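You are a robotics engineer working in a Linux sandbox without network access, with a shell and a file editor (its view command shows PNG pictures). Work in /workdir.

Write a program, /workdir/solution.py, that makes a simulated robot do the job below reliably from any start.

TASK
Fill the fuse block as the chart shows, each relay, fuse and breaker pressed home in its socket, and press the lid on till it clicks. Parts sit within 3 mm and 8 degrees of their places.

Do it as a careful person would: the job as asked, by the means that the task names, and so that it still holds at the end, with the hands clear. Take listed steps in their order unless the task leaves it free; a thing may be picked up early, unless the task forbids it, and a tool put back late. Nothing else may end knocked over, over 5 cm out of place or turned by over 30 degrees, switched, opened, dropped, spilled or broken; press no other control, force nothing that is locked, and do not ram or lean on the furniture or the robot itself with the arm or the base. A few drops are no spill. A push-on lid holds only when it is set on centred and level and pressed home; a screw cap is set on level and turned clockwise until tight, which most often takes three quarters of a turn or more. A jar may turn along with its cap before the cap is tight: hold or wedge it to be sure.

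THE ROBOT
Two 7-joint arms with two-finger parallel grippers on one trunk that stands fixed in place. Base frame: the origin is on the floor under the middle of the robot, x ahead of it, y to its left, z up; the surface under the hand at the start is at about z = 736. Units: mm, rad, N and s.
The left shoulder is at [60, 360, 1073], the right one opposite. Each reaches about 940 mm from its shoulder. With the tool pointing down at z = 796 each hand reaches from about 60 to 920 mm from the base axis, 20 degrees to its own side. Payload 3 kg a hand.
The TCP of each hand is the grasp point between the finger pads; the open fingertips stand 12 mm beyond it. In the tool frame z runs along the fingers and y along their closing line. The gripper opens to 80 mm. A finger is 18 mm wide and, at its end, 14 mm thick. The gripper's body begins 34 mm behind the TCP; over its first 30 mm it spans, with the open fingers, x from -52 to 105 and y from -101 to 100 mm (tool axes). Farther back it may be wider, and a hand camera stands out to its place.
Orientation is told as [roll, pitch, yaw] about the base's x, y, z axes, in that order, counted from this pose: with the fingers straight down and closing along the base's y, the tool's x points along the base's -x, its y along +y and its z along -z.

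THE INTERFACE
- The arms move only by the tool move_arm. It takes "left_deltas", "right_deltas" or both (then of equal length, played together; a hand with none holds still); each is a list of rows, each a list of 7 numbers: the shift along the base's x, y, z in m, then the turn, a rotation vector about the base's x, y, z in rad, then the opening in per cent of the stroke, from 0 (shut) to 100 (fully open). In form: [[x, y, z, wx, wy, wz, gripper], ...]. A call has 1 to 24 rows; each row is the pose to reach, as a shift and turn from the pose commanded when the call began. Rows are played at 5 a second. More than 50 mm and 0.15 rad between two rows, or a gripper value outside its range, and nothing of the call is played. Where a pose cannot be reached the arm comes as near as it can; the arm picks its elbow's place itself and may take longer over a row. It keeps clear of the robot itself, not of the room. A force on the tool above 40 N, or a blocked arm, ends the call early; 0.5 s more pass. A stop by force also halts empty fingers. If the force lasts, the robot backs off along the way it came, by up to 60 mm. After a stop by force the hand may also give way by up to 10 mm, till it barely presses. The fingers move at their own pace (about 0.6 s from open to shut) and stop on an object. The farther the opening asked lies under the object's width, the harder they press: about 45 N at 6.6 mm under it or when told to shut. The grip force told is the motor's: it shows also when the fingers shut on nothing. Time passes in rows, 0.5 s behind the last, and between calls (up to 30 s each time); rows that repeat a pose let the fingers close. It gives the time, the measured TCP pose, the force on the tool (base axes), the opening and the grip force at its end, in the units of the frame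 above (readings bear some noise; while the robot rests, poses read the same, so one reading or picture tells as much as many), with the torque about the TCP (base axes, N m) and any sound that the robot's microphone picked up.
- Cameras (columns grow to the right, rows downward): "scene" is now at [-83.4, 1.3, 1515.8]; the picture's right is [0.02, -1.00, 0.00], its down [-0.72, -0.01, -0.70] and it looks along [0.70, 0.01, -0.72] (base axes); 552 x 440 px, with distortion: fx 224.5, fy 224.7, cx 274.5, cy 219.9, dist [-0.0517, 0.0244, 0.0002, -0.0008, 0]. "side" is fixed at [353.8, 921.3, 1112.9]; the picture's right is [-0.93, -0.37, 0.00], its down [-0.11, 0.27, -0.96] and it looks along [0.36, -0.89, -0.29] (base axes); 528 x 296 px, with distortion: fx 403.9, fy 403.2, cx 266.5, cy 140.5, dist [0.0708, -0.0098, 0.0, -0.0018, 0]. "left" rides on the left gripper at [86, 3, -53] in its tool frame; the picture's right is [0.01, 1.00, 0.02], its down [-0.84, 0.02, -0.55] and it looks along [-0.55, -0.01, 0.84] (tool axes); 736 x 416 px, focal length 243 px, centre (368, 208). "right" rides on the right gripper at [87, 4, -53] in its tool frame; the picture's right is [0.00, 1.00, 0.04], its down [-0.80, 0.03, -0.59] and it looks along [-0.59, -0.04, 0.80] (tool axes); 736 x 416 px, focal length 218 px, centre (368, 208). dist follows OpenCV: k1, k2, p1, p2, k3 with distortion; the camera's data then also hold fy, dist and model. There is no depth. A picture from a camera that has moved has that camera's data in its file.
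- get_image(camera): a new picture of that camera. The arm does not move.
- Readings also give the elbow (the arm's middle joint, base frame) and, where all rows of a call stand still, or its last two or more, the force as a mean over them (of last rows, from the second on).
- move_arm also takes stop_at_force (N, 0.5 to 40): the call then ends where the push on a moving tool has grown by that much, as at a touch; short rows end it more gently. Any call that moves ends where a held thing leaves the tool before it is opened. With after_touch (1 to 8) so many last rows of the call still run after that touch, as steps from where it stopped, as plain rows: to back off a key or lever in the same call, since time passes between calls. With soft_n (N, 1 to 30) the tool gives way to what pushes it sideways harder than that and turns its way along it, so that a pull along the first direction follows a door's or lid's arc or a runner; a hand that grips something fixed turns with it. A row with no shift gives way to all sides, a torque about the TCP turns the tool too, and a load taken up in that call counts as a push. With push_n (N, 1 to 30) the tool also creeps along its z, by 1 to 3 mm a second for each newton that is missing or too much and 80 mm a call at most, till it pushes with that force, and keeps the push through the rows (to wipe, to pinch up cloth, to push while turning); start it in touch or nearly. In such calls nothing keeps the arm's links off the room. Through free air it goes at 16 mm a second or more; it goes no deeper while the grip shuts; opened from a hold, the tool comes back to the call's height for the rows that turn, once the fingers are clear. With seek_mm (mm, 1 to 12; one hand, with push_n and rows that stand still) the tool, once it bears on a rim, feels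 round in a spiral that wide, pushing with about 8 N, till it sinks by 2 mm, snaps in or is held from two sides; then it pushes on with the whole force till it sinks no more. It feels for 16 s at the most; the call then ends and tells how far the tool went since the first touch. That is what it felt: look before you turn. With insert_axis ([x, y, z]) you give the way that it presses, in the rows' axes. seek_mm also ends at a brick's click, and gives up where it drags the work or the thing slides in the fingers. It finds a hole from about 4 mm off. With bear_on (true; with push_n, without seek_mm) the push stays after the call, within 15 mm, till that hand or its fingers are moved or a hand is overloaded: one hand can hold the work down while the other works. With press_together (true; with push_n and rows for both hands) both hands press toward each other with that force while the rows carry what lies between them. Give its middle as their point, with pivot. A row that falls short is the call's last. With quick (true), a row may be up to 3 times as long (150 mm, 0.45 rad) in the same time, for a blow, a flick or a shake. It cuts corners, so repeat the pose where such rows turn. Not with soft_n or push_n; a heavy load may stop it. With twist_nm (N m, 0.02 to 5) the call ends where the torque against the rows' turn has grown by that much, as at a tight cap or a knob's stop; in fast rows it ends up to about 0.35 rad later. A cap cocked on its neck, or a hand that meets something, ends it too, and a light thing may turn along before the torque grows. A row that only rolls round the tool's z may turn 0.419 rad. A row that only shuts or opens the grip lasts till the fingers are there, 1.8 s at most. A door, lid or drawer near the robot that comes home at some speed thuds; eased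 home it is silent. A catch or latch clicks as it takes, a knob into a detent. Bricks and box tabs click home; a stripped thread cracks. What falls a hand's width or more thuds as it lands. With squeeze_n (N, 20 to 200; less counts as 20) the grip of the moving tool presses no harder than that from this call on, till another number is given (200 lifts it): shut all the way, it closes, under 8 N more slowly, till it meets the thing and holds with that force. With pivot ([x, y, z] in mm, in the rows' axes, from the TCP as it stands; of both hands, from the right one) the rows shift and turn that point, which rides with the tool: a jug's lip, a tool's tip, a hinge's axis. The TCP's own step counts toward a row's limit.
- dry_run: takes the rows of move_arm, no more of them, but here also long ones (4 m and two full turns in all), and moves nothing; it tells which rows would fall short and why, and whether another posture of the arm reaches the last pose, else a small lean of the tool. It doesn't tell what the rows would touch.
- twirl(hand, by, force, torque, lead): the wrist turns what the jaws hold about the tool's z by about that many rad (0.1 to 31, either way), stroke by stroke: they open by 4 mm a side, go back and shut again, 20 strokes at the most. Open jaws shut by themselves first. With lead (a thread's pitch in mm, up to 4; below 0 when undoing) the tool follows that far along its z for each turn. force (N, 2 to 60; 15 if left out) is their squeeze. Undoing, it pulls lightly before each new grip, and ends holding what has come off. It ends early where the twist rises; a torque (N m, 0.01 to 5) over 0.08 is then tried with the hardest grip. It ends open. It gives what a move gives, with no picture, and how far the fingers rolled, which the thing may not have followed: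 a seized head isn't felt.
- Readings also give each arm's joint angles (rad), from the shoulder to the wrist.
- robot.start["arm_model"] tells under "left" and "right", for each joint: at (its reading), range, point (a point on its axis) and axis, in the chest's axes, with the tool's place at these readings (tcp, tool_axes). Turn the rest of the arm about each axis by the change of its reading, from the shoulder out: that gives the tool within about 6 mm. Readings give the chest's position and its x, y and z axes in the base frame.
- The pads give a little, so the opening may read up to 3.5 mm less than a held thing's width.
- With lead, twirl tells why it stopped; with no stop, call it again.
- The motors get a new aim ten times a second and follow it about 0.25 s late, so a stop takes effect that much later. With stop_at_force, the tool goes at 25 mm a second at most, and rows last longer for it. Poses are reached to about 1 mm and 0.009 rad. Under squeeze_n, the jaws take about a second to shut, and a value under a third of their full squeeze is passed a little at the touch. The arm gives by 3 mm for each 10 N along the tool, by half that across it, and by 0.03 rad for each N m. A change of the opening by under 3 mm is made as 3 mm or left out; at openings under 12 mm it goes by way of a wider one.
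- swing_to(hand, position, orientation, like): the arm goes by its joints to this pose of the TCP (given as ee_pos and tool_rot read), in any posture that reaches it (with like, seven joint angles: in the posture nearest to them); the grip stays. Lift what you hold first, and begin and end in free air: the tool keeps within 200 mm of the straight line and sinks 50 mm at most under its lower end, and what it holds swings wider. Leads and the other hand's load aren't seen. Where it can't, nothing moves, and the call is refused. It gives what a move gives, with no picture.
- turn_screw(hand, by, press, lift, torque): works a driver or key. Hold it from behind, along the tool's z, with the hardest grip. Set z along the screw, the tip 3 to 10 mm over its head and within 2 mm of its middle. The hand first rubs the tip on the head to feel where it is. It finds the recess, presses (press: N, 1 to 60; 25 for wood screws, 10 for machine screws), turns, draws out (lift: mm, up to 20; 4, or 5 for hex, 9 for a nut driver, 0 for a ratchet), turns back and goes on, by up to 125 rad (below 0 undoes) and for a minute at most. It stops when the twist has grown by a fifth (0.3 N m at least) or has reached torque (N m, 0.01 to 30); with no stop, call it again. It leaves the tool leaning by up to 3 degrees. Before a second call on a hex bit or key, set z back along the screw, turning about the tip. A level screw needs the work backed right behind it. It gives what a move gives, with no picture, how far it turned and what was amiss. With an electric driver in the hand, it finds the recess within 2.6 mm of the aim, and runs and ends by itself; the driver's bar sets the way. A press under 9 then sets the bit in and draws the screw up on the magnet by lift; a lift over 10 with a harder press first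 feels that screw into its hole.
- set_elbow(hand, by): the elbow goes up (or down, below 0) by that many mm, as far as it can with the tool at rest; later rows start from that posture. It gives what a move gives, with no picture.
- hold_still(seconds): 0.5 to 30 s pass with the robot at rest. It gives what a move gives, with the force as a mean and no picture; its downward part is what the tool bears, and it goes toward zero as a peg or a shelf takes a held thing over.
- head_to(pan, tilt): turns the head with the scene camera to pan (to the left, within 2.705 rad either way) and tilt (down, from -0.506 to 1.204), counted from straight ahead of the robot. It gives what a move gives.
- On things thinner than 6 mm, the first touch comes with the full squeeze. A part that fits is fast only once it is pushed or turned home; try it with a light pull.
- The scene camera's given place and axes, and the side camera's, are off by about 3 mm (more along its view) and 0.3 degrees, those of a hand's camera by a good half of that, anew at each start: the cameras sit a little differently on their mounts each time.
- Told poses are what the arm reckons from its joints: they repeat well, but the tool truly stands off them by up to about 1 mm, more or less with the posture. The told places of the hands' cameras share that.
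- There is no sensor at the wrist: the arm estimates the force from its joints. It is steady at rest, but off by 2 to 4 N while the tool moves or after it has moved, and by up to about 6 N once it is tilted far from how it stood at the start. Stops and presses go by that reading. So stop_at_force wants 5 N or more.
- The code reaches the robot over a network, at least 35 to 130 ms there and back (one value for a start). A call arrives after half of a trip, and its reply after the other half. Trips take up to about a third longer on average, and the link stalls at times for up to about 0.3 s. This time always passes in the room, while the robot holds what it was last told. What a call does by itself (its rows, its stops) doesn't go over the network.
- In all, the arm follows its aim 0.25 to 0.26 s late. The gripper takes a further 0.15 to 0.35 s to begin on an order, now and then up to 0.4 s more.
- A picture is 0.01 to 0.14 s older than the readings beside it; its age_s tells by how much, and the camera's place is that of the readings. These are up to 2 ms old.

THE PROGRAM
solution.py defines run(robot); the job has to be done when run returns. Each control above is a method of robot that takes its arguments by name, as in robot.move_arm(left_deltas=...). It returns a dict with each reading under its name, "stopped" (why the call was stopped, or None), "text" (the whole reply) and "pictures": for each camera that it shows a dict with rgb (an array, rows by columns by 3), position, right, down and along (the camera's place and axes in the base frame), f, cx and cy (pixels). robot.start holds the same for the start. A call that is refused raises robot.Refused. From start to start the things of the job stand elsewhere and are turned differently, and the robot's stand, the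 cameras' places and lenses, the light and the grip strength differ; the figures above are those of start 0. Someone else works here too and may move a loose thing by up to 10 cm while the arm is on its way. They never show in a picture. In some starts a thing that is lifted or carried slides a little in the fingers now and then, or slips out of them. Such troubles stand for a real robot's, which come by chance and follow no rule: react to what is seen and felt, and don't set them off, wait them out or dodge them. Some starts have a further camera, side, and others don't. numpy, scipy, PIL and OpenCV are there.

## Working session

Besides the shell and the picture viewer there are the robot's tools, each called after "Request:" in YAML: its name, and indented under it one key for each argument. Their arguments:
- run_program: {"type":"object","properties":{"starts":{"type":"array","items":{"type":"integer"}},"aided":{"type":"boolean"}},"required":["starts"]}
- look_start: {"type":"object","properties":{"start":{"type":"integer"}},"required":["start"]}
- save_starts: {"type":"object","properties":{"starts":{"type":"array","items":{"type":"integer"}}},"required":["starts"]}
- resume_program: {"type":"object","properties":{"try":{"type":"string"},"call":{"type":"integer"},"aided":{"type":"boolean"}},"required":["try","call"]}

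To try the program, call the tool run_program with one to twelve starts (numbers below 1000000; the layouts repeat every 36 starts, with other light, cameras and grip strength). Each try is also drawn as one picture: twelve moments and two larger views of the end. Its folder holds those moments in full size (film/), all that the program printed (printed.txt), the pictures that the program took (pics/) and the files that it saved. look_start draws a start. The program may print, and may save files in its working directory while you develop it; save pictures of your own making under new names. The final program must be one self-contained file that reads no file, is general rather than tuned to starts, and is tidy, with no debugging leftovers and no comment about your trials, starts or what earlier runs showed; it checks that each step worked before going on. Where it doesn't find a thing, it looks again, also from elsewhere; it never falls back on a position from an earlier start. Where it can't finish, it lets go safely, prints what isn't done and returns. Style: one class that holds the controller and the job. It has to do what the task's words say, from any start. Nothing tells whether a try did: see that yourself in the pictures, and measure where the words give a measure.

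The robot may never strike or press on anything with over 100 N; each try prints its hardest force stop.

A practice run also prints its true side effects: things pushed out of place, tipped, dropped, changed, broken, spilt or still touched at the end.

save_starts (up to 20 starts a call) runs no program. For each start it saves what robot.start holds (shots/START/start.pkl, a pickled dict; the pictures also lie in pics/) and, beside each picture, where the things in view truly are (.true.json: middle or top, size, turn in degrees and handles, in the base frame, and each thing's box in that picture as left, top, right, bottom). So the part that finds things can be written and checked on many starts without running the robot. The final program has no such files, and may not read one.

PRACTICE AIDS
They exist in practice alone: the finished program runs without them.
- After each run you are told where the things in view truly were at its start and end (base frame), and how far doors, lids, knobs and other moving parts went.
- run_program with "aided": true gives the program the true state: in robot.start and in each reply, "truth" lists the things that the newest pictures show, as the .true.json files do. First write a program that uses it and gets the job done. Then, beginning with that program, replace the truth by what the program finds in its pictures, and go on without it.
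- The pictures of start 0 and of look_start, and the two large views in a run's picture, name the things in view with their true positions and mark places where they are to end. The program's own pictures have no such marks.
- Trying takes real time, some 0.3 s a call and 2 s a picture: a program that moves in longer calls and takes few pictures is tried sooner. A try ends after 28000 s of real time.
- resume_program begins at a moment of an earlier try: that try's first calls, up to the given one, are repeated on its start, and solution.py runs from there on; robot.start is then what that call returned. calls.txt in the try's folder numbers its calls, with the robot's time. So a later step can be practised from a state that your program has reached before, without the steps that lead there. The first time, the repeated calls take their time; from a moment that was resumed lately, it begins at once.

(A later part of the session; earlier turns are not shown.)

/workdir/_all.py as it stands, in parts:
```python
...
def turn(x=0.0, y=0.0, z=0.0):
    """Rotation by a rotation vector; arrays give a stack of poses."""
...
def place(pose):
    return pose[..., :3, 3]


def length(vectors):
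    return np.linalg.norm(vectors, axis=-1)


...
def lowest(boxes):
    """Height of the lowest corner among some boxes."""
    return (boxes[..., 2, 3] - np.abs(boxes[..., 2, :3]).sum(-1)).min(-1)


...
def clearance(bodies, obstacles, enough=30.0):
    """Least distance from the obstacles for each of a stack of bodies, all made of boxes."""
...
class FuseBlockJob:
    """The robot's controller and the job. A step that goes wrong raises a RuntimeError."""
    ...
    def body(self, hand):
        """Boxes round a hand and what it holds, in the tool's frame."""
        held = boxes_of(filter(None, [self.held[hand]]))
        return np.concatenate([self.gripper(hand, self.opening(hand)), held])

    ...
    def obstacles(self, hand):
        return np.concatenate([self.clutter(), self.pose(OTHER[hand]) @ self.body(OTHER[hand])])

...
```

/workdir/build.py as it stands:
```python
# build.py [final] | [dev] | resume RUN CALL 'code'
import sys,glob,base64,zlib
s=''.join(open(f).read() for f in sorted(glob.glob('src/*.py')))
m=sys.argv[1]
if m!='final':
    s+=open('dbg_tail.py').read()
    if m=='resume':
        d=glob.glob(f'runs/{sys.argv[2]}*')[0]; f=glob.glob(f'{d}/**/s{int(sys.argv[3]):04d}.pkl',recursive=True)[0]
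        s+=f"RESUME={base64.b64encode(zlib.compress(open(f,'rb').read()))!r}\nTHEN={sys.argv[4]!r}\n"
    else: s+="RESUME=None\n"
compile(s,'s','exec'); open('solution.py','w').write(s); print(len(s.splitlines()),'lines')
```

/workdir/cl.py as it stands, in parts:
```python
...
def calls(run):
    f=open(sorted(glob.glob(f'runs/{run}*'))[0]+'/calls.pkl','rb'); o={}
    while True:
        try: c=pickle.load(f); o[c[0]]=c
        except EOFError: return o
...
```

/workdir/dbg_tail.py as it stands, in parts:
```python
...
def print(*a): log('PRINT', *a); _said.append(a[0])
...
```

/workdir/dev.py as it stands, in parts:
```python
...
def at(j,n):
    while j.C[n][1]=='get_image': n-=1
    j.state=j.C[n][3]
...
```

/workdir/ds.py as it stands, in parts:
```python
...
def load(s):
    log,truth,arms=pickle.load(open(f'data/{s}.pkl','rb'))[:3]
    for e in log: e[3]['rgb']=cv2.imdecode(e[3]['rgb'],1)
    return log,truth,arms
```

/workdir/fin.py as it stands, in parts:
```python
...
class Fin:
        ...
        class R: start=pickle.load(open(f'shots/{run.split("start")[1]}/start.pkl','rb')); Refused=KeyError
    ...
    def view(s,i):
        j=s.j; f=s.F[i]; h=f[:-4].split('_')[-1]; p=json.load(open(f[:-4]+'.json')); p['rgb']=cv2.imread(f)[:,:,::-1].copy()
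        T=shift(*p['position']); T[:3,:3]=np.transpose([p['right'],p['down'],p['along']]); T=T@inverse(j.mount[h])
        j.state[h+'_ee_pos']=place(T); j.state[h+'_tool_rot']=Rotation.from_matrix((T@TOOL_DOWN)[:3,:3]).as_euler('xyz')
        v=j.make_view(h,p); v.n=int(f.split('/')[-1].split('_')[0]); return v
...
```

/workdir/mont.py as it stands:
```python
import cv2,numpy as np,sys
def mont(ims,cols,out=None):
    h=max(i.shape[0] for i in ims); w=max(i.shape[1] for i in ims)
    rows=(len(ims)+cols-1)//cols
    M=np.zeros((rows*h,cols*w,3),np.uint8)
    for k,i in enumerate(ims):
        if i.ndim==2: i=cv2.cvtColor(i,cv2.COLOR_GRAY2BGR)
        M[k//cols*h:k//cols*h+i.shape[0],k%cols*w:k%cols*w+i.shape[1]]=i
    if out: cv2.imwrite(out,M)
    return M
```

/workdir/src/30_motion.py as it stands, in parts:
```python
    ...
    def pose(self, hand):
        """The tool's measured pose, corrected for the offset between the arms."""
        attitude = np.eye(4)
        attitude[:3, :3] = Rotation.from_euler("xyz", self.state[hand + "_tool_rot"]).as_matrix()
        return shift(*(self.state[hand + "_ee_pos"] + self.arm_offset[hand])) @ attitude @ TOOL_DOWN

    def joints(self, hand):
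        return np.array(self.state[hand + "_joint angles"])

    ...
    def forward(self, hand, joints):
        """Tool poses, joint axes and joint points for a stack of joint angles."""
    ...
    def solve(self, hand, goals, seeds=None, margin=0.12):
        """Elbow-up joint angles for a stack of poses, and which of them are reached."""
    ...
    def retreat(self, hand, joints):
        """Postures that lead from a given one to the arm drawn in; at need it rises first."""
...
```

```bash
cd /workdir && cat > t50.py <<'E'
from fin import *
def room(j,h,a,b):
    B=j.forward(h,np.linspace(a,b,80))[0][:,None]@j.body(h); return np.minimum(clearance(B,j.obstacles(h)),lowest(B)-j.ground[2,3])
f=Fin('043_start1572'); j=f.j; h='right'
for s in j.sockets: s.filled=True
for i in (1,2,7,14): j.sockets[i].filled=False
st=pickle.load(open('runs/045_start1572/st.pkl','rb')); j.state=dict(st); f.view(88); G=j.pose(h); q=j.solve(h,G[None])[0][0]
d=np.array([q[0],0,0,2.3,0,.84,q[6]]); print(q,'share at hit',((np.array(st['right_joint angles'])-d)/(q-d+1e-9))[1:6]); R=room(j,h,d,q); print('old',R.min(),R.argmin()/79)
P=[q]+j.retreat(h,q); print('new',[room(j,h,a,b).min() for a,b in zip(P,P[1:])])
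for d in sorted(glob.glob('runs/02[5-9]*')):
    C=cl.calls(d[5:])
    for n,(_,name,k,r) in C.items():
        if name=='swing_to':
            e=np.array(r[k['hand']+'_joint angles'])-k['like']
            if np.abs(e).max()>.25: print(d[5:],n,np.array(k['like']),e,bool(r['stopped']))
E
python t50.py
```

```text
[-0.33  1.02  0.77  1.62 -0.7   0.55 -3.53] share at hit [0.85 0.8  0.86 0.85 0.75]
old 2.050168823988436 0.9493670886075949
new [np.float64(20.622796523940544), np.float64(30.0)]
025_start14 93 [ 1.37  0.01 -0.89  2.84 -0.8   0.13  1.26] [-0.3  -0.    0.3  -0.   -0.03  0.01  0.02] False
025_start24 218 [-0.25  0.    0.    2.3   0.    0.84 -3.53] [ 0.34 -0.   -0.34  0.    0.   -0.    0.  ] False
025_start24 222 [ 0.45  0.    0.    2.3   0.    0.84 -3.04] [-0.38 -0.    0.38  0.    0.    0.   -0.  ] False
025_start25 692 [ 0.66  0.44  0.    2.08  0.    0.62 -2.51] [ 0.27  0.03 -0.27  0.03  0.21 -0.04  1.73] True
025_start35 458 [ 0.64  0.02 -0.47  2.79 -0.49  0.23  1.18] [-0.28  0.    0.28 -0.   -0.01  0.    0.  ] False
026_start12 777 [ 1.01  0.   -0.5   2.83 -0.43  0.16  0.83] [-0.5  -0.    0.49  0.   -0.01 -0.    0.01] False
026_start13 588 [ 0.66  0.44 -0.    2.1   0.    0.61 -2.55] [-0.01 -0.    0.01 -0.   -0.    0.    1.5 ] True
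026_start15 658 [-0.53  0.    0.    2.3   0.    0.84 -3.53] [ 0.38 -0.   -0.38  0.    0.   -0.   -0.01] False
026_start18 577 [ 0.69  0.39  0.    2.16  0.    0.59 -2.57] [ 0.19  0.01 -0.19 -0.    0.13  0.01  2.47] True
026_start18 725 [0.98 0.   0.   2.3  0.   0.84 1.96] [-0.33 -0.    0.33  0.    0.   -0.   -0.  ] False
027_start28 711 [ 0.56 -0.01  0.    2.61  1.5   0.64 -0.75] [-0.33 -0.23 -0.01  0.11 -0.67  0.08  0.25] True
027_start28 886 [ 1.24  0.01 -0.61  2.77 -0.62  0.22  1.23] [-0.49 -0.    0.49 -0.   -0.03 -0.    0.02] False
027_start32 307 [-0.13  0.    0.    2.3   0.    0.84  0.78] [ 0.32  0.   -0.32  0.    0.    0.    0.  ] False
027_start35 294 [ 0.18  0.    0.    2.3   0.    0.84 -2.96] [-0.33  0.    0.33 -0.    0.    0.    0.  ] False
027_start35 641 [ 0.64  0.02 -0.46  2.79 -0.49  0.23  1.18] [-0.3  -0.    0.3  -0.   -0.01  0.01  0.01] False
028_start68 371 [-0.12  0.    0.    2.3   0.    0.84  0.79] [ 0.31  0.   -0.31 -0.   -0.    0.    0.  ] False
029_start397 187 [ 1.09  0.02 -0.76  2.82 -0.58  0.11  0.9 ] [-0.35 -0.01  0.34 -0.   -0.02  0.    0.01] False
029_start434 488 [ 0.63  0.5   0.    1.99  0.    0.65 -2.49] [ 0.03 -0.   -0.04 -0.    0.03  0.   -0.31] True
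029_start434 535 [ 0.63  0.5   0.    1.99  0.    0.65 -2.49] [ 0.02  0.   -0.02 -0.    0.01  0.    0.62] True
029_start434 1071 [ 0.6   0.    0.    2.3   0.    0.84 -1.8 ] [-0.32  0.    0.32 -0.    0.    0.   -0.  ] False
029_start471 708 [ 0.89 -0.02 -0.37  2.8  -0.37  0.23  0.86] [-0.36  0.    0.36  0.    0.03 -0.   -0.02] False
029_start546 85 [ 0.51 -0.02  0.    2.76 -0.01  0.39 -3.41] [-0.36 -0.    0.36 -0.    0.02  0.01 -0.01] False
029_start546 95 [ 0.71  0.01 -0.12  2.71  0.53  0.47 -2.02] [-0.38 -0.    0.38  0.    0.   -0.01 -0.  ] False
```

```bash
cd /workdir && cat > t51.py <<'E'
from dev import *
o=[]
for run in sys.argv[1:]:
    S=sorted(int(f[-8:-4]) for f in glob.glob(f'runs/{run}/s[0-9]*.pkl')); C=cl.calls(run); cur=None
    for n,(_,name,k,r) in C.items():
        if name not in('swing_to','move_arm') or n<75 or n-1 not in C or k.get('stop_at_force'): continue
        m=max(s for s in S if s<n)
        if m!=cur:
            cur=m; j=FuseBlockJob.__new__(FuseBlockJob); P=pickle.load(open(f'runs/{run}/s{m:04d}.pkl','rb')); vars(j).update(P[3]); j.C=C; j.parts=[]
            if P[2] and isinstance(P[2][0],int) and len(P[2])==1: j.lids=[]
        try: at(j,n-1)
        except KeyError: continue
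        h=k.get('hand') or ('left' if 'left_deltas' in k else 'right'); a=j.joints(h); b=np.array(r[h+'_joint angles'])
        if name=='swing_to': T=j.forward(h,np.linspace(a,b,40))[0]
        else:
            D=np.array(k[h+'_deltas']); p=j.pose(h)
            if length(D[0,:3])<.012: continue
            D=np.linspace(0,1,30)[:,None]*D[-1]; T=turn(*D[:,3:6].T)@p; T[:,:3,3]=place(p)+1000*D[:,:3]
        B=T[:,None]@j.body(h); O=j.obstacles(h); R=clearance(B,O)
        if R.min()<10:
            i=R.argmin(); w=np.argmin([clearance(B[i:i+1],x[None])[0] for x in O]); nf=len(j.fixtures)
            what='hand' if w>=len(O)-9 else 'chart' if w==5 else 'block' if w<5 else 'holder' if w<nf else 'lid' if w>=len(O)-9-2*len(j.lids) else 'seated'
            o.append((name[:4],what,'end' if R.min()>min(R[0],R[-1])-.5 else 'mid',round(R.min()),run[:3]+run[9:],n))
import collections
G=collections.defaultdict(list)
for x in o: G[x[:3]].append(x[3:])
for k,v in sorted(G.items()): print(k,len(v),sorted(v)[:5])
E
python t51.py $(ls -d runs/02[6-9]* | sed 's/runs\///')
```

```text
('move', 'block', 'end') 118 [(1, '02618', 732), (1, '02620', 921), (2, '02618', 79), (3, '02613', 294), (3, '02725', 84)]
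('move', 'chart', 'end') 11 [(1, '02866', 788), (2, '029397', 104), (3, '02611', 1020), (3, '02618', 798), (4, '02725', 801)]
('move', 'hand', 'end') 473 [(-1, '02866', 411), (0, '02612', 733), (0, '02612', 791), (0, '02615', 1151), (0, '02617', 925)]
('move', 'holder', 'end') 25 [(1, '02626', 2365), (1, '02626', 2376), (1, '02626', 2406), (1, '02626', 2425), (1, '02626', 2862)]
('move', 'lid', 'end') 33 [(2, '02615', 1470), (2, '02615', 1619), (3, '02615', 1386), (3, '02725', 1138), (3, '02735', 994)]
('move', 'seated', 'end') 358 [(-2, '02617', 1219), (-1, '02612', 1274), (-1, '02612', 1286), (-1, '02617', 1230), (0, '02612', 569)]
('swin', 'lid', 'mid') 1 [(3, '02615', 659)]
```

```bash
cd /workdir && awk 'length>100' src/*.py; python build.py dev && timeout 500 python smoke.py 020_start6 200 | tail -1; grep "Traceback\|Error" /tmp/smoke/log.txt | head -3; python build.py final && grep -c "DEV ONLY\|truth\|pickle" solution.py; mkdir -p old/src8 && cp src/*.py old/src8/
```

```text
1776 lines
3 setbacks; Not in place:
1666 lines
0
```

Request:
run_program:
  starts: [1824,1867,1905,1942,1944,1981,2018]

```text
start 1824: the program ran to its end; ended at 1764 s after 880 calls; force stops 0; side effects: none; picture: runs/046_start1824/film.png
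truly, at the start (base frame, mm): large relay middle [512.0, 90.0, 751.0], turned -170.0 degrees; large relay middle [706.0, 333.0, 751.0], turned 138.0 degrees; large relay middle [771.0, 77.0, 751.0], turned -171.0 degrees; small relay middle [724.0, 165.0, 744.0], turned 159.0 degrees; small relay middle [796.0, 233.0, 744.0], turned -104.0 degrees; small relay middle [788.0, 21.0, 744.0], turned 73.0 degrees; small relay middle [517.0, 162.0, 744.0], turned -30.0 degrees; red fuse middle [624.0, -182.0, 743.0], turned 153.0 degrees; green fuse middle [534.0, -48.0, 740.0], turned -16.0 degrees; blue fuse middle [476.0, -100.0, 740.0], turned -119.0 degrees; circuit breaker middle [447.0, -210.0, 742.0], turned -142.0 degrees; yellow fuse middle [486.0, -341.0, 740.0], turned -167.0 degrees; orange fuse middle [541.0, -376.0, 740.0], turned 158.0 degrees; green fuse middle [696.0, -219.0, 740.0], turned 60.0 degrees; circuit breaker middle [771.0, -46.0, 742.0], turned 49.0 degrees; fuse block lid middle [822.0, -365.0, 766.0], turned 108.0 degrees
truly, at the end (base frame, mm): large relay middle [617.0, 30.0, 788.0], turned 89.0 degrees; large relay middle [663.0, 29.0, 788.0], turned 89.0 degrees; large relay middle [709.0, 28.0, 788.0], turned -91.0 degrees; small relay middle [613.0, -20.0, 788.0], turned 89.0 degrees; small relay middle [678.0, -21.0, 788.0], turned 89.0 degrees; small relay middle [710.0, -22.0, 789.0], turned 89.0 degrees; small relay middle [646.0, -20.0, 789.0], turned 89.0 degrees; red fuse middle [709.0, -79.0, 786.0], turned 89.0 degrees; green fuse middle [677.0, -78.0, 785.0], turned 89.0 degrees; blue fuse middle [644.0, -77.0, 785.0], turned 89.0 degrees; circuit breaker middle [612.0, -76.0, 788.0], turned 89.0 degrees; yellow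 fuse middle [708.0, -129.0, 785.0], turned 89.0 degrees; orange fuse middle [676.0, -129.0, 786.0], turned 89.0 degrees; green fuse middle [643.0, -128.0, 785.0], turned 89.0 degrees; circuit breaker middle [611.0, -127.0, 788.0], turned 89.0 degrees; fuse block lid middle [661.0, -48.0, 800.0], turned 89.0 degrees
Setback: the left hand did not get hold of the small relay.
The block is filled and its lid is on.

start 1867: the program ran to its end; ended at 1599 s after 847 calls; force stops 0; side effects: none; picture: runs/046_start1867/film.png
truly, at the start (base frame, mm): large relay middle [701.0, 369.0, 745.0], turned -77.0 degrees; large relay middle [641.0, 271.0, 745.0], turned -130.0 degrees; large relay middle [779.0, 428.0, 745.0], turned -63.0 degrees; small relay middle [384.0, 143.0, 739.0], turned 36.0 degrees; small relay middle [764.0, 189.0, 739.0], turned -124.0 degrees; small relay middle [477.0, 130.0, 739.0], turned 173.0 degrees; small relay middle [766.0, 127.0, 739.0], turned 174.0 degrees; red fuse middle [525.0, 65.0, 735.0], turned -81.0 degrees; green fuse middle [533.0, -120.0, 735.0], turned -66.0 degrees; blue fuse middle [663.0, -313.0, 735.0], turned -80.0 degrees; circuit breaker middle [802.0, 16.0, 736.0], turned 152.0 degrees; yellow fuse middle [715.0, -26.0, 735.0], turned 35.0 degrees; orange fuse middle [458.0, 43.0, 735.0], turned -167.0 degrees; green fuse middle [543.0, -284.0, 735.0], turned 0.0 degrees; circuit breaker middle [570.0, -25.0, 736.0], turned 6.0 degrees; fuse block lid middle [806.0, -209.0, 760.0], turned -1.0 degrees
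truly, at the end (base frame, mm): large relay middle [613.0, 191.0, 782.0], turned -84.0 degrees; large relay middle [659.0, 196.0, 783.0], turned -84.0 degrees; large relay middle [567.0, 186.0, 782.0], turned -84.0 degrees; small relay middle [570.0, 136.0, 783.0], turned 96.0 degrees; small relay middle [666.0, 146.0, 783.0], turned 96.0 degrees; small relay middle [602.0, 139.0, 784.0], turned 96.0 degrees; small relay middle [634.0, 143.0, 783.0], turned 96.0 degrees; red fuse middle [673.0, 89.0, 780.0], turned 96.0 degrees; green fuse middle [640.0, 86.0, 780.0], turned 96.0 degrees; blue fuse middle [608.0, 82.0, 780.0], turned -84.0 degrees; circuit breaker middle [581.0, 29.0, 783.0], turned 96.0 degrees; yellow fuse middle [678.0, 39.0, 780.0], turned 96.0 degrees; orange fuse middle [646.0, 36.0, 780.0], turned 96.0 degrees; green fuse middle [613.0, 32.0, 780.0], turned 96.0 degrees; circuit breaker middle [575.0, 79.0, 783.0], turned 96.0 degrees; fuse block lid middle [621.0, 114.0, 795.0], turned -84.0 degrees
Setback: the right hand did not get hold of the fuse.
Setback: the fuse slipped out of the right hand.
The block is filled and its lid is on.

start 1905: the program ran to its end; ended at 1903 s after 1038 calls; force stops 0; side effects: none; picture: runs/046_start1905/film.png
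truly, at the start (base frame, mm): large relay middle [584.0, 218.0, 764.0], turned -9.0 degrees; large relay middle [836.0, 71.0, 764.0], turned -31.0 degrees; large relay middle [848.0, -6.0, 764.0], turned -18.0 degrees; small relay middle [556.0, 25.0, 757.0], turned -109.0 degrees; small relay middle [522.0, 104.0, 757.0], turned -35.0 degrees; small relay middle [852.0, 156.0, 757.0], turned 13.0 degrees; small relay middle [613.0, 1.0, 757.0], turned 70.0 degrees; red fuse middle [514.0, -307.0, 753.0], turned -111.0 degrees; green fuse middle [866.0, -104.0, 753.0], turned 92.0 degrees; blue fuse middle [604.0, -147.0, 753.0], turned 33.0 degrees; circuit breaker middle [449.0, -96.0, 755.0], turned 124.0 degrees; yellow fuse middle [671.0, -469.0, 753.0], turned 165.0 degrees; orange fuse middle [592.0, -87.0, 753.0], turned -142.0 degrees; green fuse middle [767.0, 138.0, 753.0], turned 87.0 degrees; circuit breaker middle [810.0, -425.0, 755.0], turned 34.0 degrees; fuse block lid middle [815.0, -267.0, 778.0], turned -88.0 degrees
truly, at the end (base frame, mm): large relay middle [716.0, 37.0, 799.0], turned 90.0 degrees; large relay middle [761.0, 37.0, 799.0], turned -90.0 degrees; large relay middle [672.0, 37.0, 800.0], turned 90.0 degrees; small relay middle [669.0, -11.0, 801.0], turned 90.0 degrees; small relay middle [701.0, -11.0, 800.0], turned 90.0 degrees; small relay middle [732.0, -11.0, 800.0], turned 90.0 degrees; small relay middle [763.0, -11.0, 800.0], turned 90.0 degrees; red fuse middle [764.0, -66.0, 797.0], turned 90.0 degrees; green fuse middle [701.0, -115.0, 797.0], turned 90.0 degrees; blue fuse middle [701.0, -67.0, 797.0], turned 90.0 degrees; circuit breaker middle [669.0, -115.0, 800.0], turned 90.0 degrees; yellow fuse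 middle [764.0, -115.0, 797.0], turned 90.0 degrees; orange fuse middle [732.0, -115.0, 797.0], turned 90.0 degrees; green fuse middle [732.0, -66.0, 797.0], turned 90.0 degrees; circuit breaker middle [669.0, -66.0, 800.0], turned 90.0 degrees; fuse block lid middle [716.0, -38.0, 812.0], turned -90.0 degrees
Setback: the large relay slipped out of the right hand.
The block is filled and its lid is on.

start 1942: the program ran to its end; ended at 1313 s after 723 calls; force stops 0; side effects: none; picture: runs/046_start1942/film.png
truly, at the start (base frame, mm): large relay middle [799.0, 111.0, 763.0], turned 107.0 degrees; large relay middle [821.0, 373.0, 763.0], turned -8.0 degrees; large relay middle [601.0, 216.0, 763.0], turned 132.0 degrees; small relay middle [816.0, 220.0, 756.0], turned 163.0 degrees; small relay middle [533.0, -68.0, 756.0], turned 7.0 degrees; small relay middle [729.0, 236.0, 773.0], turned -175.0 degrees; small relay middle [623.0, -131.0, 756.0], turned -163.0 degrees; red fuse middle [668.0, -143.0, 753.0], turned 76.0 degrees; green fuse middle [539.0, -323.0, 753.0], turned 67.0 degrees; blue fuse middle [899.0, -233.0, 753.0], turned -108.0 degrees; circuit breaker middle [897.0, -62.0, 754.0], turned -92.0 degrees; yellow fuse middle [514.0, -128.0, 753.0], turned -89.0 degrees; orange fuse middle [756.0, -221.0, 753.0], turned -136.0 degrees; green fuse middle [822.0, -164.0, 753.0], turned -22.0 degrees; circuit breaker middle [591.0, 1.0, 754.0], turned 120.0 degrees; fuse block lid middle [866.0, -379.0, 776.0], turned 110.0 degrees
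truly, at the end (base frame, mm): large relay middle [771.0, 44.0, 796.0], turned -96.0 degrees; large relay middle [687.0, 52.0, 796.0], turned -96.0 degrees; large relay middle [729.0, 48.0, 796.0], turned 84.0 degrees; small relay middle [740.0, 1.0, 797.0], turned 84.0 degrees; small relay middle [710.0, 4.0, 797.0], turned 84.0 degrees; small relay middle [681.0, 7.0, 797.0], turned 84.0 degrees; small relay middle [769.0, -2.0, 797.0], turned 84.0 degrees; red fuse middle [764.0, -52.0, 794.0], turned 84.0 degrees; green fuse middle [700.0, -92.0, 794.0], turned 84.0 degrees; blue fuse middle [705.0, -47.0, 794.0], turned 84.0 degrees; circuit breaker middle [676.0, -44.0, 796.0], turned 84.0 degrees; yellow fuse middle [759.0, -98.0, 794.0], turned 84.0 degrees; orange fuse middle [730.0, -95.0, 794.0], turned 84.0 degrees; green fuse middle [734.0, -50.0, 794.0], turned 84.0 degrees; circuit breaker middle [671.0, -89.0, 796.0], turned 84.0 degrees; fuse block lid middle [722.0, -22.0, 807.0], turned 84.0 degrees
The block is filled and its lid is on.

start 1944: the program ran to its end; ended at 1480 s after 791 calls; force stops 0; side effects: none; picture: runs/046_start1944/film.png
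truly, at the start (base frame, mm): large relay middle [849.0, 274.0, 751.0], turned 176.0 degrees; large relay middle [568.0, 115.0, 751.0], turned -56.0 degrees; large relay middle [770.0, 231.0, 751.0], turned 131.0 degrees; small relay middle [699.0, 440.0, 744.0], turned 116.0 degrees; small relay middle [739.0, 358.0, 744.0], turned -18.0 degrees; small relay middle [466.0, 184.0, 744.0], turned 85.0 degrees; small relay middle [782.0, 146.0, 744.0], turned 6.0 degrees; red fuse middle [865.0, -140.0, 740.0], turned -23.0 degrees; green fuse middle [867.0, -44.0, 740.0], turned -108.0 degrees; blue fuse middle [711.0, -233.0, 740.0], turned 82.0 degrees; circuit breaker middle [737.0, -300.0, 742.0], turned 92.0 degrees; yellow fuse middle [737.0, -347.0, 740.0], turned 24.0 degrees; orange fuse middle [819.0, -213.0, 740.0], turned 112.0 degrees; green fuse middle [503.0, -219.0, 740.0], turned 0.0 degrees; circuit breaker middle [556.0, -30.0, 742.0], turned -178.0 degrees; fuse block lid middle [865.0, -379.0, 766.0], turned 63.0 degrees
truly, at the end (base frame, mm): large relay middle [700.0, 81.0, 788.0], turned 88.0 degrees; large relay middle [654.0, 82.0, 788.0], turned -92.0 degrees; large relay middle [746.0, 79.0, 788.0], turned -92.0 degrees; small relay middle [650.0, 32.0, 788.0], turned 88.0 degrees; small relay middle [682.0, 31.0, 789.0], turned 88.0 degrees; small relay middle [715.0, 30.0, 789.0], turned 88.0 degrees; small relay middle [747.0, 28.0, 789.0], turned 88.0 degrees; red fuse middle [745.0, -28.0, 785.0], turned 88.0 degrees; green fuse middle [713.0, -27.0, 785.0], turned 88.0 degrees; blue fuse middle [680.0, -26.0, 786.0], turned 88.0 degrees; circuit breaker middle [646.0, -75.0, 788.0], turned 88.0 degrees; yellow fuse middle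 [744.0, -78.0, 785.0], turned 88.0 degrees; orange fuse middle [711.0, -78.0, 786.0], turned 88.0 degrees; green fuse middle [679.0, -76.0, 785.0], turned 88.0 degrees; circuit breaker middle [648.0, -25.0, 788.0], turned 88.0 degrees; fuse block lid middle [698.0, 3.0, 800.0], turned 88.0 degrees
Setback: the left hand did not get the large relay from the other.
The block is filled and its lid is on.

start 1981: the program ran to its end; ended at 1497 s after 768 calls; force stops 0; side effects: none; picture: runs/046_start1981/film.png
truly, at the start (base frame, mm): large relay middle [496.0, 104.0, 757.0], turned -158.0 degrees; large relay middle [754.0, 279.0, 757.0], turned -110.0 degrees; large relay middle [700.0, 219.0, 757.0], turned 103.0 degrees; small relay middle [757.0, 174.0, 750.0], turned 133.0 degrees; small relay middle [581.0, 428.0, 750.0], turned 126.0 degrees; small relay middle [752.0, 111.0, 750.0], turned 33.0 degrees; small relay middle [812.0, 26.0, 750.0], turned 62.0 degrees; red fuse middle [495.0, -383.0, 746.0], turned 97.0 degrees; green fuse middle [506.0, -104.0, 746.0], turned -178.0 degrees; blue fuse middle [802.0, -41.0, 746.0], turned 48.0 degrees; circuit breaker middle [483.0, 25.0, 748.0], turned -57.0 degrees; yellow fuse middle [369.0, -199.0, 746.0], turned 8.0 degrees; orange fuse middle [738.0, -110.0, 746.0], turned 98.0 degrees; green fuse middle [436.0, -166.0, 746.0], turned 16.0 degrees; circuit breaker middle [391.0, -44.0, 748.0], turned -114.0 degrees; fuse block lid middle [707.0, -269.0, 772.0], turned -105.0 degrees
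truly, at the end (base frame, mm): large relay middle [589.0, 106.0, 794.0], turned 85.0 degrees; large relay middle [636.0, 102.0, 794.0], turned -94.0 degrees; large relay middle [682.0, 99.0, 794.0], turned -95.0 degrees; small relay middle [648.0, 51.0, 796.0], turned 85.0 degrees; small relay middle [583.0, 56.0, 795.0], turned 85.0 degrees; small relay middle [681.0, 48.0, 795.0], turned 85.0 degrees; small relay middle [616.0, 53.0, 796.0], turned 85.0 degrees; red fuse middle [676.0, -9.0, 792.0], turned 85.0 degrees; green fuse middle [643.0, -7.0, 792.0], turned 85.0 degrees; blue fuse middle [611.0, -4.0, 791.0], turned 85.0 degrees; circuit breaker middle [574.0, -52.0, 795.0], turned 85.0 degrees; yellow fuse middle [672.0, -59.0, 793.0], turned 85.0 degrees; orange fuse middle [639.0, -57.0, 792.0], turned 85.0 degrees; green fuse middle [607.0, -55.0, 791.0], turned 85.0 degrees; circuit breaker middle [578.0, -1.0, 795.0], turned 85.0 degrees; fuse block lid middle [629.0, 24.0, 807.0], turned -95.0 degrees
Setback: the right hand did not get the large relay from the other.
The block is filled and its lid is on.

start 2018: the program ran to its end; ended at 1638 s after 853 calls; force stops 0; side effects: none; picture: runs/046_start2018/film.png
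truly, at the start (base frame, mm): large relay middle [855.0, -164.0, 746.0], turned -38.0 degrees; large relay middle [820.0, -87.0, 746.0], turned 10.0 degrees; large relay middle [849.0, -244.0, 746.0], turned -111.0 degrees; small relay middle [600.0, 50.0, 739.0], turned 110.0 degrees; small relay middle [800.0, 154.0, 739.0], turned 161.0 degrees; small relay middle [576.0, -150.0, 739.0], turned 107.0 degrees; small relay middle [436.0, -125.0, 739.0], turned 82.0 degrees; red fuse middle [515.0, -296.0, 735.0], turned -45.0 degrees; green fuse middle [504.0, -472.0, 735.0], turned 83.0 degrees; blue fuse middle [569.0, -226.0, 735.0], turned 31.0 degrees; circuit breaker middle [481.0, -540.0, 737.0], turned -7.0 degrees; yellow fuse middle [608.0, -364.0, 735.0], turned -99.0 degrees; orange fuse middle [806.0, -389.0, 735.0], turned 150.0 degrees; green fuse middle [699.0, -382.0, 735.0], turned -2.0 degrees; circuit breaker middle [451.0, -246.0, 737.0], turned 152.0 degrees; fuse block lid middle [796.0, -607.0, 761.0], turned 90.0 degrees
truly, at the end (base frame, mm): large relay middle [743.0, -177.0, 783.0], turned 76.0 degrees; large relay middle [697.0, -166.0, 784.0], turned 76.0 degrees; large relay middle [652.0, -154.0, 784.0], turned 76.0 degrees; small relay middle [701.0, -219.0, 784.0], turned 76.0 degrees; small relay middle [637.0, -203.0, 785.0], turned 76.0 degrees; small relay middle [733.0, -227.0, 785.0], turned 76.0 degrees; small relay middle [669.0, -211.0, 785.0], turned 76.0 degrees; red fuse middle [719.0, -283.0, 781.0], turned 76.0 degrees; green fuse middle [643.0, -316.0, 781.0], turned 76.0 degrees; blue fuse middle [655.0, -267.0, 781.0], turned 76.0 degrees; circuit breaker middle [611.0, -308.0, 784.0], turned 76.0 degrees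; yellow fuse middle [706.0, -332.0, 781.0], turned 76.0 degrees; orange fuse middle [675.0, -324.0, 781.0], turned 76.0 degrees; green fuse middle [687.0, -275.0, 781.0], turned 76.0 degrees; circuit breaker middle [623.0, -259.0, 784.0], turned 76.0 degrees; fuse block lid middle [678.0, -242.0, 796.0], turned 76.0 degrees
The block is filled and its lid is on.
```

Request:
run_program:
  starts: [2163,2200,2237,2274,2311,2348,2401]

```text
start 2163: the program ran to its end; ended at 1636 s after 819 calls; force stops 0; side effects: none; picture: runs/047_start2163/film.png
truly, at the start (base frame, mm): large relay middle [490.0, 155.0, 763.0], turned -107.0 degrees; large relay middle [503.0, 22.0, 763.0], turned -165.0 degrees; large relay middle [519.0, 335.0, 763.0], turned 63.0 degrees; small relay middle [661.0, 452.0, 756.0], turned -64.0 degrees; small relay middle [748.0, 64.0, 756.0], turned -177.0 degrees; small relay middle [745.0, 128.0, 756.0], turned -113.0 degrees; small relay middle [822.0, -52.0, 756.0], turned -28.0 degrees; red fuse middle [722.0, -255.0, 752.0], turned -174.0 degrees; green fuse middle [723.0, -149.0, 752.0], turned 85.0 degrees; blue fuse middle [656.0, -384.0, 752.0], turned -9.0 degrees; circuit breaker middle [753.0, -17.0, 754.0], turned -35.0 degrees; yellow fuse middle [812.0, -183.0, 752.0], turned -85.0 degrees; orange fuse middle [668.0, -255.0, 752.0], turned -38.0 degrees; green fuse middle [787.0, -313.0, 752.0], turned 2.0 degrees; circuit breaker middle [632.0, -152.0, 759.0], turned 176.0 degrees; fuse block lid middle [367.0, -149.0, 778.0], turned 69.0 degrees
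truly, at the end (base frame, mm): large relay middle [587.0, 78.0, 802.0], turned -95.0 degrees; large relay middle [681.0, 71.0, 801.0], turned 85.0 degrees; large relay middle [634.0, 75.0, 801.0], turned 85.0 degrees; small relay middle [581.0, 28.0, 801.0], turned 85.0 degrees; small relay middle [680.0, 20.0, 802.0], turned 85.0 degrees; small relay middle [647.0, 22.0, 802.0], turned 85.0 degrees; small relay middle [614.0, 25.0, 802.0], turned 85.0 degrees; red fuse middle [675.0, -38.0, 798.0], turned 85.0 degrees; green fuse middle [642.0, -35.0, 798.0], turned 85.0 degrees; blue fuse middle [609.0, -33.0, 799.0], turned 85.0 degrees; circuit breaker middle [576.0, -30.0, 801.0], turned 85.0 degrees; yellow fuse middle [671.0, -88.0, 798.0], turned 85.0 degrees; orange fuse middle [638.0, -86.0, 798.0], turned 85.0 degrees; green fuse middle [605.0, -84.0, 798.0], turned 85.0 degrees; circuit breaker middle [572.0, -81.0, 801.0], turned 86.0 degrees; fuse block lid middle [628.0, -4.0, 814.0], turned 85.0 degrees
The block is filled and its lid is on.

start 2200: the program ran to its end; ended at 1592 s after 852 calls; force stops 0; side effects: none; picture: runs/047_start2200/film.png
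truly, at the start (base frame, mm): large relay middle [546.0, 281.0, 749.0], turned -18.0 degrees; large relay middle [526.0, 560.0, 749.0], turned 7.0 degrees; large relay middle [671.0, 440.0, 749.0], turned 73.0 degrees; small relay middle [474.0, 297.0, 742.0], turned -101.0 degrees; small relay middle [659.0, 368.0, 742.0], turned -177.0 degrees; small relay middle [398.0, 368.0, 742.0], turned -139.0 degrees; small relay middle [783.0, 287.0, 742.0], turned 91.0 degrees; red fuse middle [600.0, -273.0, 738.0], turned -87.0 degrees; green fuse middle [661.0, -254.0, 738.0], turned -19.0 degrees; blue fuse middle [522.0, 62.0, 738.0], turned -44.0 degrees; circuit breaker middle [772.0, 207.0, 740.0], turned -37.0 degrees; yellow fuse middle [835.0, 173.0, 738.0], turned 111.0 degrees; orange fuse middle [854.0, 32.0, 738.0], turned -178.0 degrees; green fuse middle [512.0, 157.0, 738.0], turned -46.0 degrees; circuit breaker middle [845.0, 108.0, 740.0], turned 57.0 degrees; fuse block lid middle [809.0, -125.0, 763.0], turned -71.0 degrees
truly, at the end (base frame, mm): large relay middle [591.0, 239.0, 785.0], turned -81.0 degrees; large relay middle [637.0, 246.0, 785.0], turned -81.0 degrees; large relay middle [683.0, 254.0, 785.0], turned -81.0 degrees; small relay middle [629.0, 194.0, 786.0], turned 99.0 degrees; small relay middle [662.0, 199.0, 786.0], turned 99.0 degrees; small relay middle [597.0, 189.0, 787.0], turned 99.0 degrees; small relay middle [693.0, 204.0, 787.0], turned 100.0 degrees; red fuse middle [702.0, 148.0, 783.0], turned 99.0 degrees; green fuse middle [646.0, 88.0, 783.0], turned 99.0 degrees; blue fuse middle [638.0, 138.0, 783.0], turned 99.0 degrees; circuit breaker middle [606.0, 133.0, 786.0], turned 99.0 degrees; yellow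 fuse middle [710.0, 98.0, 783.0], turned 99.0 degrees; orange fuse middle [678.0, 94.0, 783.0], turned 99.0 degrees; green fuse middle [670.0, 143.0, 783.0], turned 99.0 degrees; circuit breaker middle [614.0, 83.0, 786.0], turned 99.0 degrees; fuse block lid middle [649.0, 170.0, 798.0], turned 99.0 degrees
The block is filled and its lid is on.

start 2237: the program ran to its end; ended at 1516 s after 792 calls; force stops 0; side effects: none; picture: runs/047_start2237/film.png
truly, at the start (base frame, mm): large relay middle [632.0, 268.0, 744.0], turned -49.0 degrees; large relay middle [813.0, 213.0, 744.0], turned -23.0 degrees; large relay middle [539.0, 96.0, 744.0], turned 78.0 degrees; small relay middle [580.0, 2.0, 738.0], turned 26.0 degrees; small relay middle [897.0, 257.0, 738.0], turned -120.0 degrees; small relay middle [835.0, 97.0, 738.0], turned 126.0 degrees; small relay middle [588.0, 360.0, 738.0], turned 1.0 degrees; red fuse middle [421.0, -122.0, 735.0], turned 75.0 degrees; green fuse middle [677.0, -480.0, 735.0], turned -38.0 degrees; blue fuse middle [460.0, -360.0, 735.0], turned -38.0 degrees; circuit breaker middle [543.0, -123.0, 736.0], turned -131.0 degrees; yellow fuse middle [866.0, -102.0, 735.0], turned -161.0 degrees; orange fuse middle [557.0, -193.0, 735.0], turned -50.0 degrees; green fuse middle [568.0, -444.0, 735.0], turned 48.0 degrees; circuit breaker middle [751.0, -205.0, 736.0], turned -135.0 degrees; fuse block lid middle [813.0, -415.0, 758.0], turned 179.0 degrees
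truly, at the end (base frame, mm): large relay middle [720.0, 35.0, 778.0], turned 79.0 degrees; large relay middle [679.0, 43.0, 778.0], turned -101.0 degrees; large relay middle [760.0, 27.0, 778.0], turned -101.0 degrees; small relay middle [725.0, -12.0, 778.0], turned 79.0 degrees; small relay middle [696.0, -7.0, 778.0], turned 79.0 degrees; small relay middle [754.0, -18.0, 778.0], turned 79.0 degrees; small relay middle [668.0, -1.0, 778.0], turned 79.0 degrees; red fuse middle [744.0, -67.0, 776.0], turned 79.0 degrees; green fuse middle [678.0, -100.0, 775.0], turned 79.0 degrees; blue fuse middle [687.0, -56.0, 775.0], turned 79.0 degrees; circuit breaker middle [649.0, -95.0, 778.0], turned 79.0 degrees; yellow fuse middle [735.0, -112.0, 775.0], turned 79.0 degrees; orange fuse middle [707.0, -106.0, 775.0], turned 79.0 degrees; green fuse middle [715.0, -62.0, 775.0], turned 79.0 degrees; circuit breaker middle [658.0, -51.0, 778.0], turned 79.0 degrees; fuse block lid middle [706.0, -33.0, 789.0], turned -101.0 degrees
The block is filled and its lid is on.

start 2274: the program ran to its end; ended at 1651 s after 818 calls; force stops 0; side effects: none; picture: runs/047_start2274/film.png
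truly, at the start (base frame, mm): large relay middle [600.0, 400.0, 758.0], turned -23.0 degrees; large relay middle [400.0, 96.0, 758.0], turned 36.0 degrees; large relay middle [619.0, 180.0, 758.0], turned 75.0 degrees; small relay middle [462.0, 111.0, 752.0], turned 162.0 degrees; small relay middle [736.0, 19.0, 752.0], turned 167.0 degrees; small relay middle [417.0, -5.0, 752.0], turned 80.0 degrees; small relay middle [747.0, -84.0, 752.0], turned -86.0 degrees; red fuse middle [740.0, -33.0, 748.0], turned -88.0 degrees; green fuse middle [645.0, -437.0, 748.0], turned -55.0 degrees; blue fuse middle [694.0, -107.0, 748.0], turned 15.0 degrees; circuit breaker middle [444.0, -136.0, 750.0], turned -162.0 degrees; yellow fuse middle [380.0, -376.0, 748.0], turned -152.0 degrees; orange fuse middle [444.0, -442.0, 748.0], turned -73.0 degrees; green fuse middle [518.0, -172.0, 748.0], turned -150.0 degrees; circuit breaker middle [410.0, -208.0, 750.0], turned 64.0 degrees; fuse block lid middle [688.0, -253.0, 772.0], turned 87.0 degrees
truly, at the end (base frame, mm): large relay middle [528.0, 44.0, 794.0], turned -89.0 degrees; large relay middle [571.0, 44.0, 793.0], turned 91.0 degrees; large relay middle [615.0, 45.0, 794.0], turned -89.0 degrees; small relay middle [587.0, -3.0, 794.0], turned 91.0 degrees; small relay middle [526.0, -4.0, 795.0], turned 91.0 degrees; small relay middle [557.0, -4.0, 794.0], turned 91.0 degrees; small relay middle [618.0, -3.0, 795.0], turned 91.0 degrees; red fuse middle [618.0, -56.0, 791.0], turned 91.0 degrees; blue fuse middle [557.0, -57.0, 791.0], turned 91.0 degrees; circuit breaker middle [526.0, -57.0, 794.0], turned 91.0 degrees; yellow fuse middle [619.0, -104.0, 791.0], turned 91.0 degrees; orange fuse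 middle [588.0, -104.0, 791.0], turned 91.0 degrees; circuit breaker middle [527.0, -105.0, 794.0], turned 91.0 degrees; fuse block lid middle [572.0, -29.0, 805.0], turned 91.0 degrees
Setback: the right hand did not get hold of the fuse.
The block is filled and its lid is on.

start 2311: the program ran to its end; ended at 1930 s after 1021 calls; force stops 0; side effects: none; picture: runs/047_start2311/film.png
truly, at the start (base frame, mm): large relay middle [483.0, 105.0, 751.0], turned -110.0 degrees; large relay middle [714.0, 269.0, 751.0], turned 173.0 degrees; large relay middle [571.0, 8.0, 751.0], turned -135.0 degrees; small relay middle [787.0, 288.0, 744.0], turned 132.0 degrees; small relay middle [570.0, 138.0, 744.0], turned -67.0 degrees; small relay middle [553.0, 214.0, 744.0], turned -80.0 degrees; small relay middle [834.0, 235.0, 744.0], turned 121.0 degrees; red fuse middle [851.0, 119.0, 740.0], turned -178.0 degrees; green fuse middle [584.0, -295.0, 740.0], turned -152.0 degrees; blue fuse middle [875.0, 21.0, 740.0], turned -90.0 degrees; circuit breaker middle [776.0, -313.0, 742.0], turned 34.0 degrees; yellow fuse middle [831.0, -59.0, 740.0], turned -33.0 degrees; orange fuse middle [759.0, -54.0, 740.0], turned -6.0 degrees; green fuse middle [765.0, -115.0, 740.0], turned -13.0 degrees; circuit breaker middle [680.0, -17.0, 742.0], turned -79.0 degrees; fuse block lid middle [903.0, -295.0, 766.0], turned 91.0 degrees
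truly, at the end (base frame, mm): large relay middle [623.0, 188.0, 789.0], turned 101.0 degrees; large relay middle [716.0, 205.0, 789.0], turned -79.0 degrees; large relay middle [670.0, 196.0, 789.0], turned -79.0 degrees; small relay middle [728.0, 155.0, 789.0], turned 101.0 degrees; small relay middle [696.0, 149.0, 789.0], turned 101.0 degrees; small relay middle [663.0, 143.0, 790.0], turned 101.0 degrees; small relay middle [631.0, 136.0, 789.0], turned 101.0 degrees; red fuse middle [739.0, 98.0, 786.0], turned 101.0 degrees; green fuse middle [706.0, 92.0, 786.0], turned 101.0 degrees; blue fuse middle [674.0, 86.0, 786.0], turned 101.0 degrees; circuit breaker middle [651.0, 30.0, 789.0], turned 101.0 degrees; yellow fuse middle [748.0, 49.0, 786.0], turned 101.0 degrees; orange fuse middle [716.0, 42.0, 786.0], turned 101.0 degrees; green fuse middle [683.0, 36.0, 786.0], turned 101.0 degrees; circuit breaker middle [641.0, 80.0, 789.0], turned 101.0 degrees; fuse block lid middle [684.0, 119.0, 801.0], turned 101.0 degrees
Setback: the fingertips did not get onto the fuse.
Setback: the fingertips did not get onto the fuse.
Setback: the right hand did not get hold of the small relay.
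The block is filled and its lid is on.

start 2348: the program ran to its end; ended at 2473 s after 1124 calls; force stops 0; side effects: none; picture: runs/047_start2348/film.png
truly, at the start (base frame, mm): large relay middle [650.0, 102.0, 747.0], turned -132.0 degrees; large relay middle [886.0, 144.0, 747.0], turned -78.0 degrees; large relay middle [566.0, 355.0, 747.0], turned -174.0 degrees; small relay middle [664.0, 176.0, 741.0], turned -116.0 degrees; small relay middle [802.0, 414.0, 741.0], turned -23.0 degrees; small relay middle [806.0, 141.0, 741.0], turned 35.0 degrees; small relay middle [834.0, 224.0, 741.0], turned 89.0 degrees; red fuse middle [747.0, -113.0, 737.0], turned 46.0 degrees; green fuse middle [594.0, -48.0, 737.0], turned 99.0 degrees; blue fuse middle [516.0, -117.0, 737.0], turned 153.0 degrees; circuit breaker middle [818.0, -143.0, 739.0], turned 169.0 degrees; yellow fuse middle [763.0, -214.0, 737.0], turned -88.0 degrees; orange fuse middle [579.0, -98.0, 737.0], turned -6.0 degrees; green fuse middle [520.0, -185.0, 737.0], turned -118.0 degrees; circuit breaker middle [890.0, 84.0, 739.0], turned 162.0 degrees; fuse block lid middle [911.0, -298.0, 760.0], turned -109.0 degrees
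truly, at the end (base frame, mm): large relay middle [713.0, 104.0, 781.0], turned -104.0 degrees; large relay middle [795.0, 83.0, 781.0], turned -104.0 degrees; large relay middle [754.0, 94.0, 781.0], turned -104.0 degrees; small relay middle [699.0, 60.0, 782.0], turned 76.0 degrees; small relay middle [757.0, 45.0, 781.0], turned 76.0 degrees; small relay middle [728.0, 53.0, 782.0], turned 76.0 degrees; small relay middle [786.0, 38.0, 782.0], turned 76.0 degrees; red fuse middle [774.0, -13.0, 779.0], turned 76.0 degrees; green fuse middle [744.0, -6.0, 778.0], turned 76.0 degrees; blue fuse middle [715.0, 2.0, 778.0], turned 76.0 degrees; circuit breaker middle [686.0, 9.0, 781.0], turned 76.0 degrees; yellow fuse middle [762.0, -58.0, 779.0], turned 76.0 degrees; orange fuse middle [733.0, -51.0, 778.0], turned 76.0 degrees; green fuse middle [704.0, -43.0, 779.0], turned 76.0 degrees; circuit breaker middle [890.0, 84.0, 739.0], turned 162.0 degrees; fuse block lid middle [835.0, -299.0, 760.0], turned -107.0 degrees
Setback: the breaker cannot be reached.
Setback: the breaker cannot be reached.
Setback: the breaker cannot be reached.
Setback: the breaker cannot be reached.
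Setback: the breaker cannot be reached.
Setback: the breaker cannot be reached.
Setback: the breaker cannot be reached.
Setback: the breaker cannot be reached.
Setback: the breaker cannot be reached.
Setback: the breaker cannot be reached.
Setback: the breaker cannot be reached.
Setback: the breaker cannot be reached.
Setback: the breaker cannot be reached.
Setback: the breaker cannot be reached.
Setback: the breaker cannot be reached.
Setback: the breaker cannot be reached.
Setback: the breaker cannot be reached.
Setback: the breaker cannot be reached.
Giving up: not every part could be found and fitted.
Not in place: breaker, lid

start 2401: the program ran to its end; ended at 1827 s after 982 calls; force stops 0; side effects: none; picture: runs/047_start2401/film.png
truly, at the start (base frame, mm): large relay middle [748.0, 608.0, 753.0], turned -21.0 degrees; large relay middle [747.0, 459.0, 753.0], turned -8.0 degrees; large relay middle [487.0, 284.0, 753.0], turned -102.0 degrees; small relay middle [673.0, 560.0, 746.0], turned 101.0 degrees; small relay middle [537.0, 533.0, 765.0], turned -74.0 degrees; small relay middle [820.0, 262.0, 746.0], turned 141.0 degrees; small relay middle [739.0, 149.0, 746.0], turned -154.0 degrees; red fuse middle [543.0, 14.0, 742.0], turned -121.0 degrees; green fuse middle [460.0, 366.0, 742.0], turned -41.0 degrees; blue fuse middle [568.0, -45.0, 742.0], turned -104.0 degrees; circuit breaker middle [739.0, 331.0, 744.0], turned 8.0 degrees; yellow fuse middle [795.0, 150.0, 742.0], turned 177.0 degrees; orange fuse middle [777.0, 208.0, 742.0], turned -165.0 degrees; green fuse middle [704.0, -72.0, 762.0], turned 103.0 degrees; circuit breaker middle [441.0, 205.0, 744.0], turned -131.0 degrees; fuse block lid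 middle [835.0, 7.0, 768.0], turned -68.0 degrees
truly, at the end (base frame, mm): large relay middle [638.0, 347.0, 791.0], turned -79.0 degrees; large relay middle [684.0, 357.0, 791.0], turned -78.0 degrees; large relay middle [593.0, 338.0, 790.0], turned -79.0 degrees; small relay middle [601.0, 288.0, 791.0], turned 102.0 degrees; small relay middle [632.0, 295.0, 791.0], turned 101.0 degrees; small relay middle [697.0, 307.0, 791.0], turned 102.0 degrees; small relay middle [665.0, 301.0, 791.0], turned 101.0 degrees; red fuse middle [708.0, 252.0, 788.0], turned 101.0 degrees; green fuse middle [676.0, 245.0, 788.0], turned 101.0 degrees; blue fuse middle [644.0, 239.0, 788.0], turned 101.0 degrees; circuit breaker middle [612.0, 232.0, 791.0], turned 101.0 degrees; yellow fuse middle [718.0, 202.0, 788.0], turned 101.0 degrees; orange fuse middle [686.0, 196.0, 787.0], turned -79.0 degrees; green fuse middle [654.0, 189.0, 788.0], turned 101.0 degrees; circuit breaker middle [622.0, 183.0, 791.0], turned 101.0 degrees; fuse block lid middle [654.0, 271.0, 803.0], turned -79.0 degrees
Setback: the small relay slipped out of the left hand.
Setback: the small relay slipped out of the left hand.
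Setback: the fuse does not go in.
Setback: the lid slipped out of the left hand.
The block is filled and its lid is on.
```

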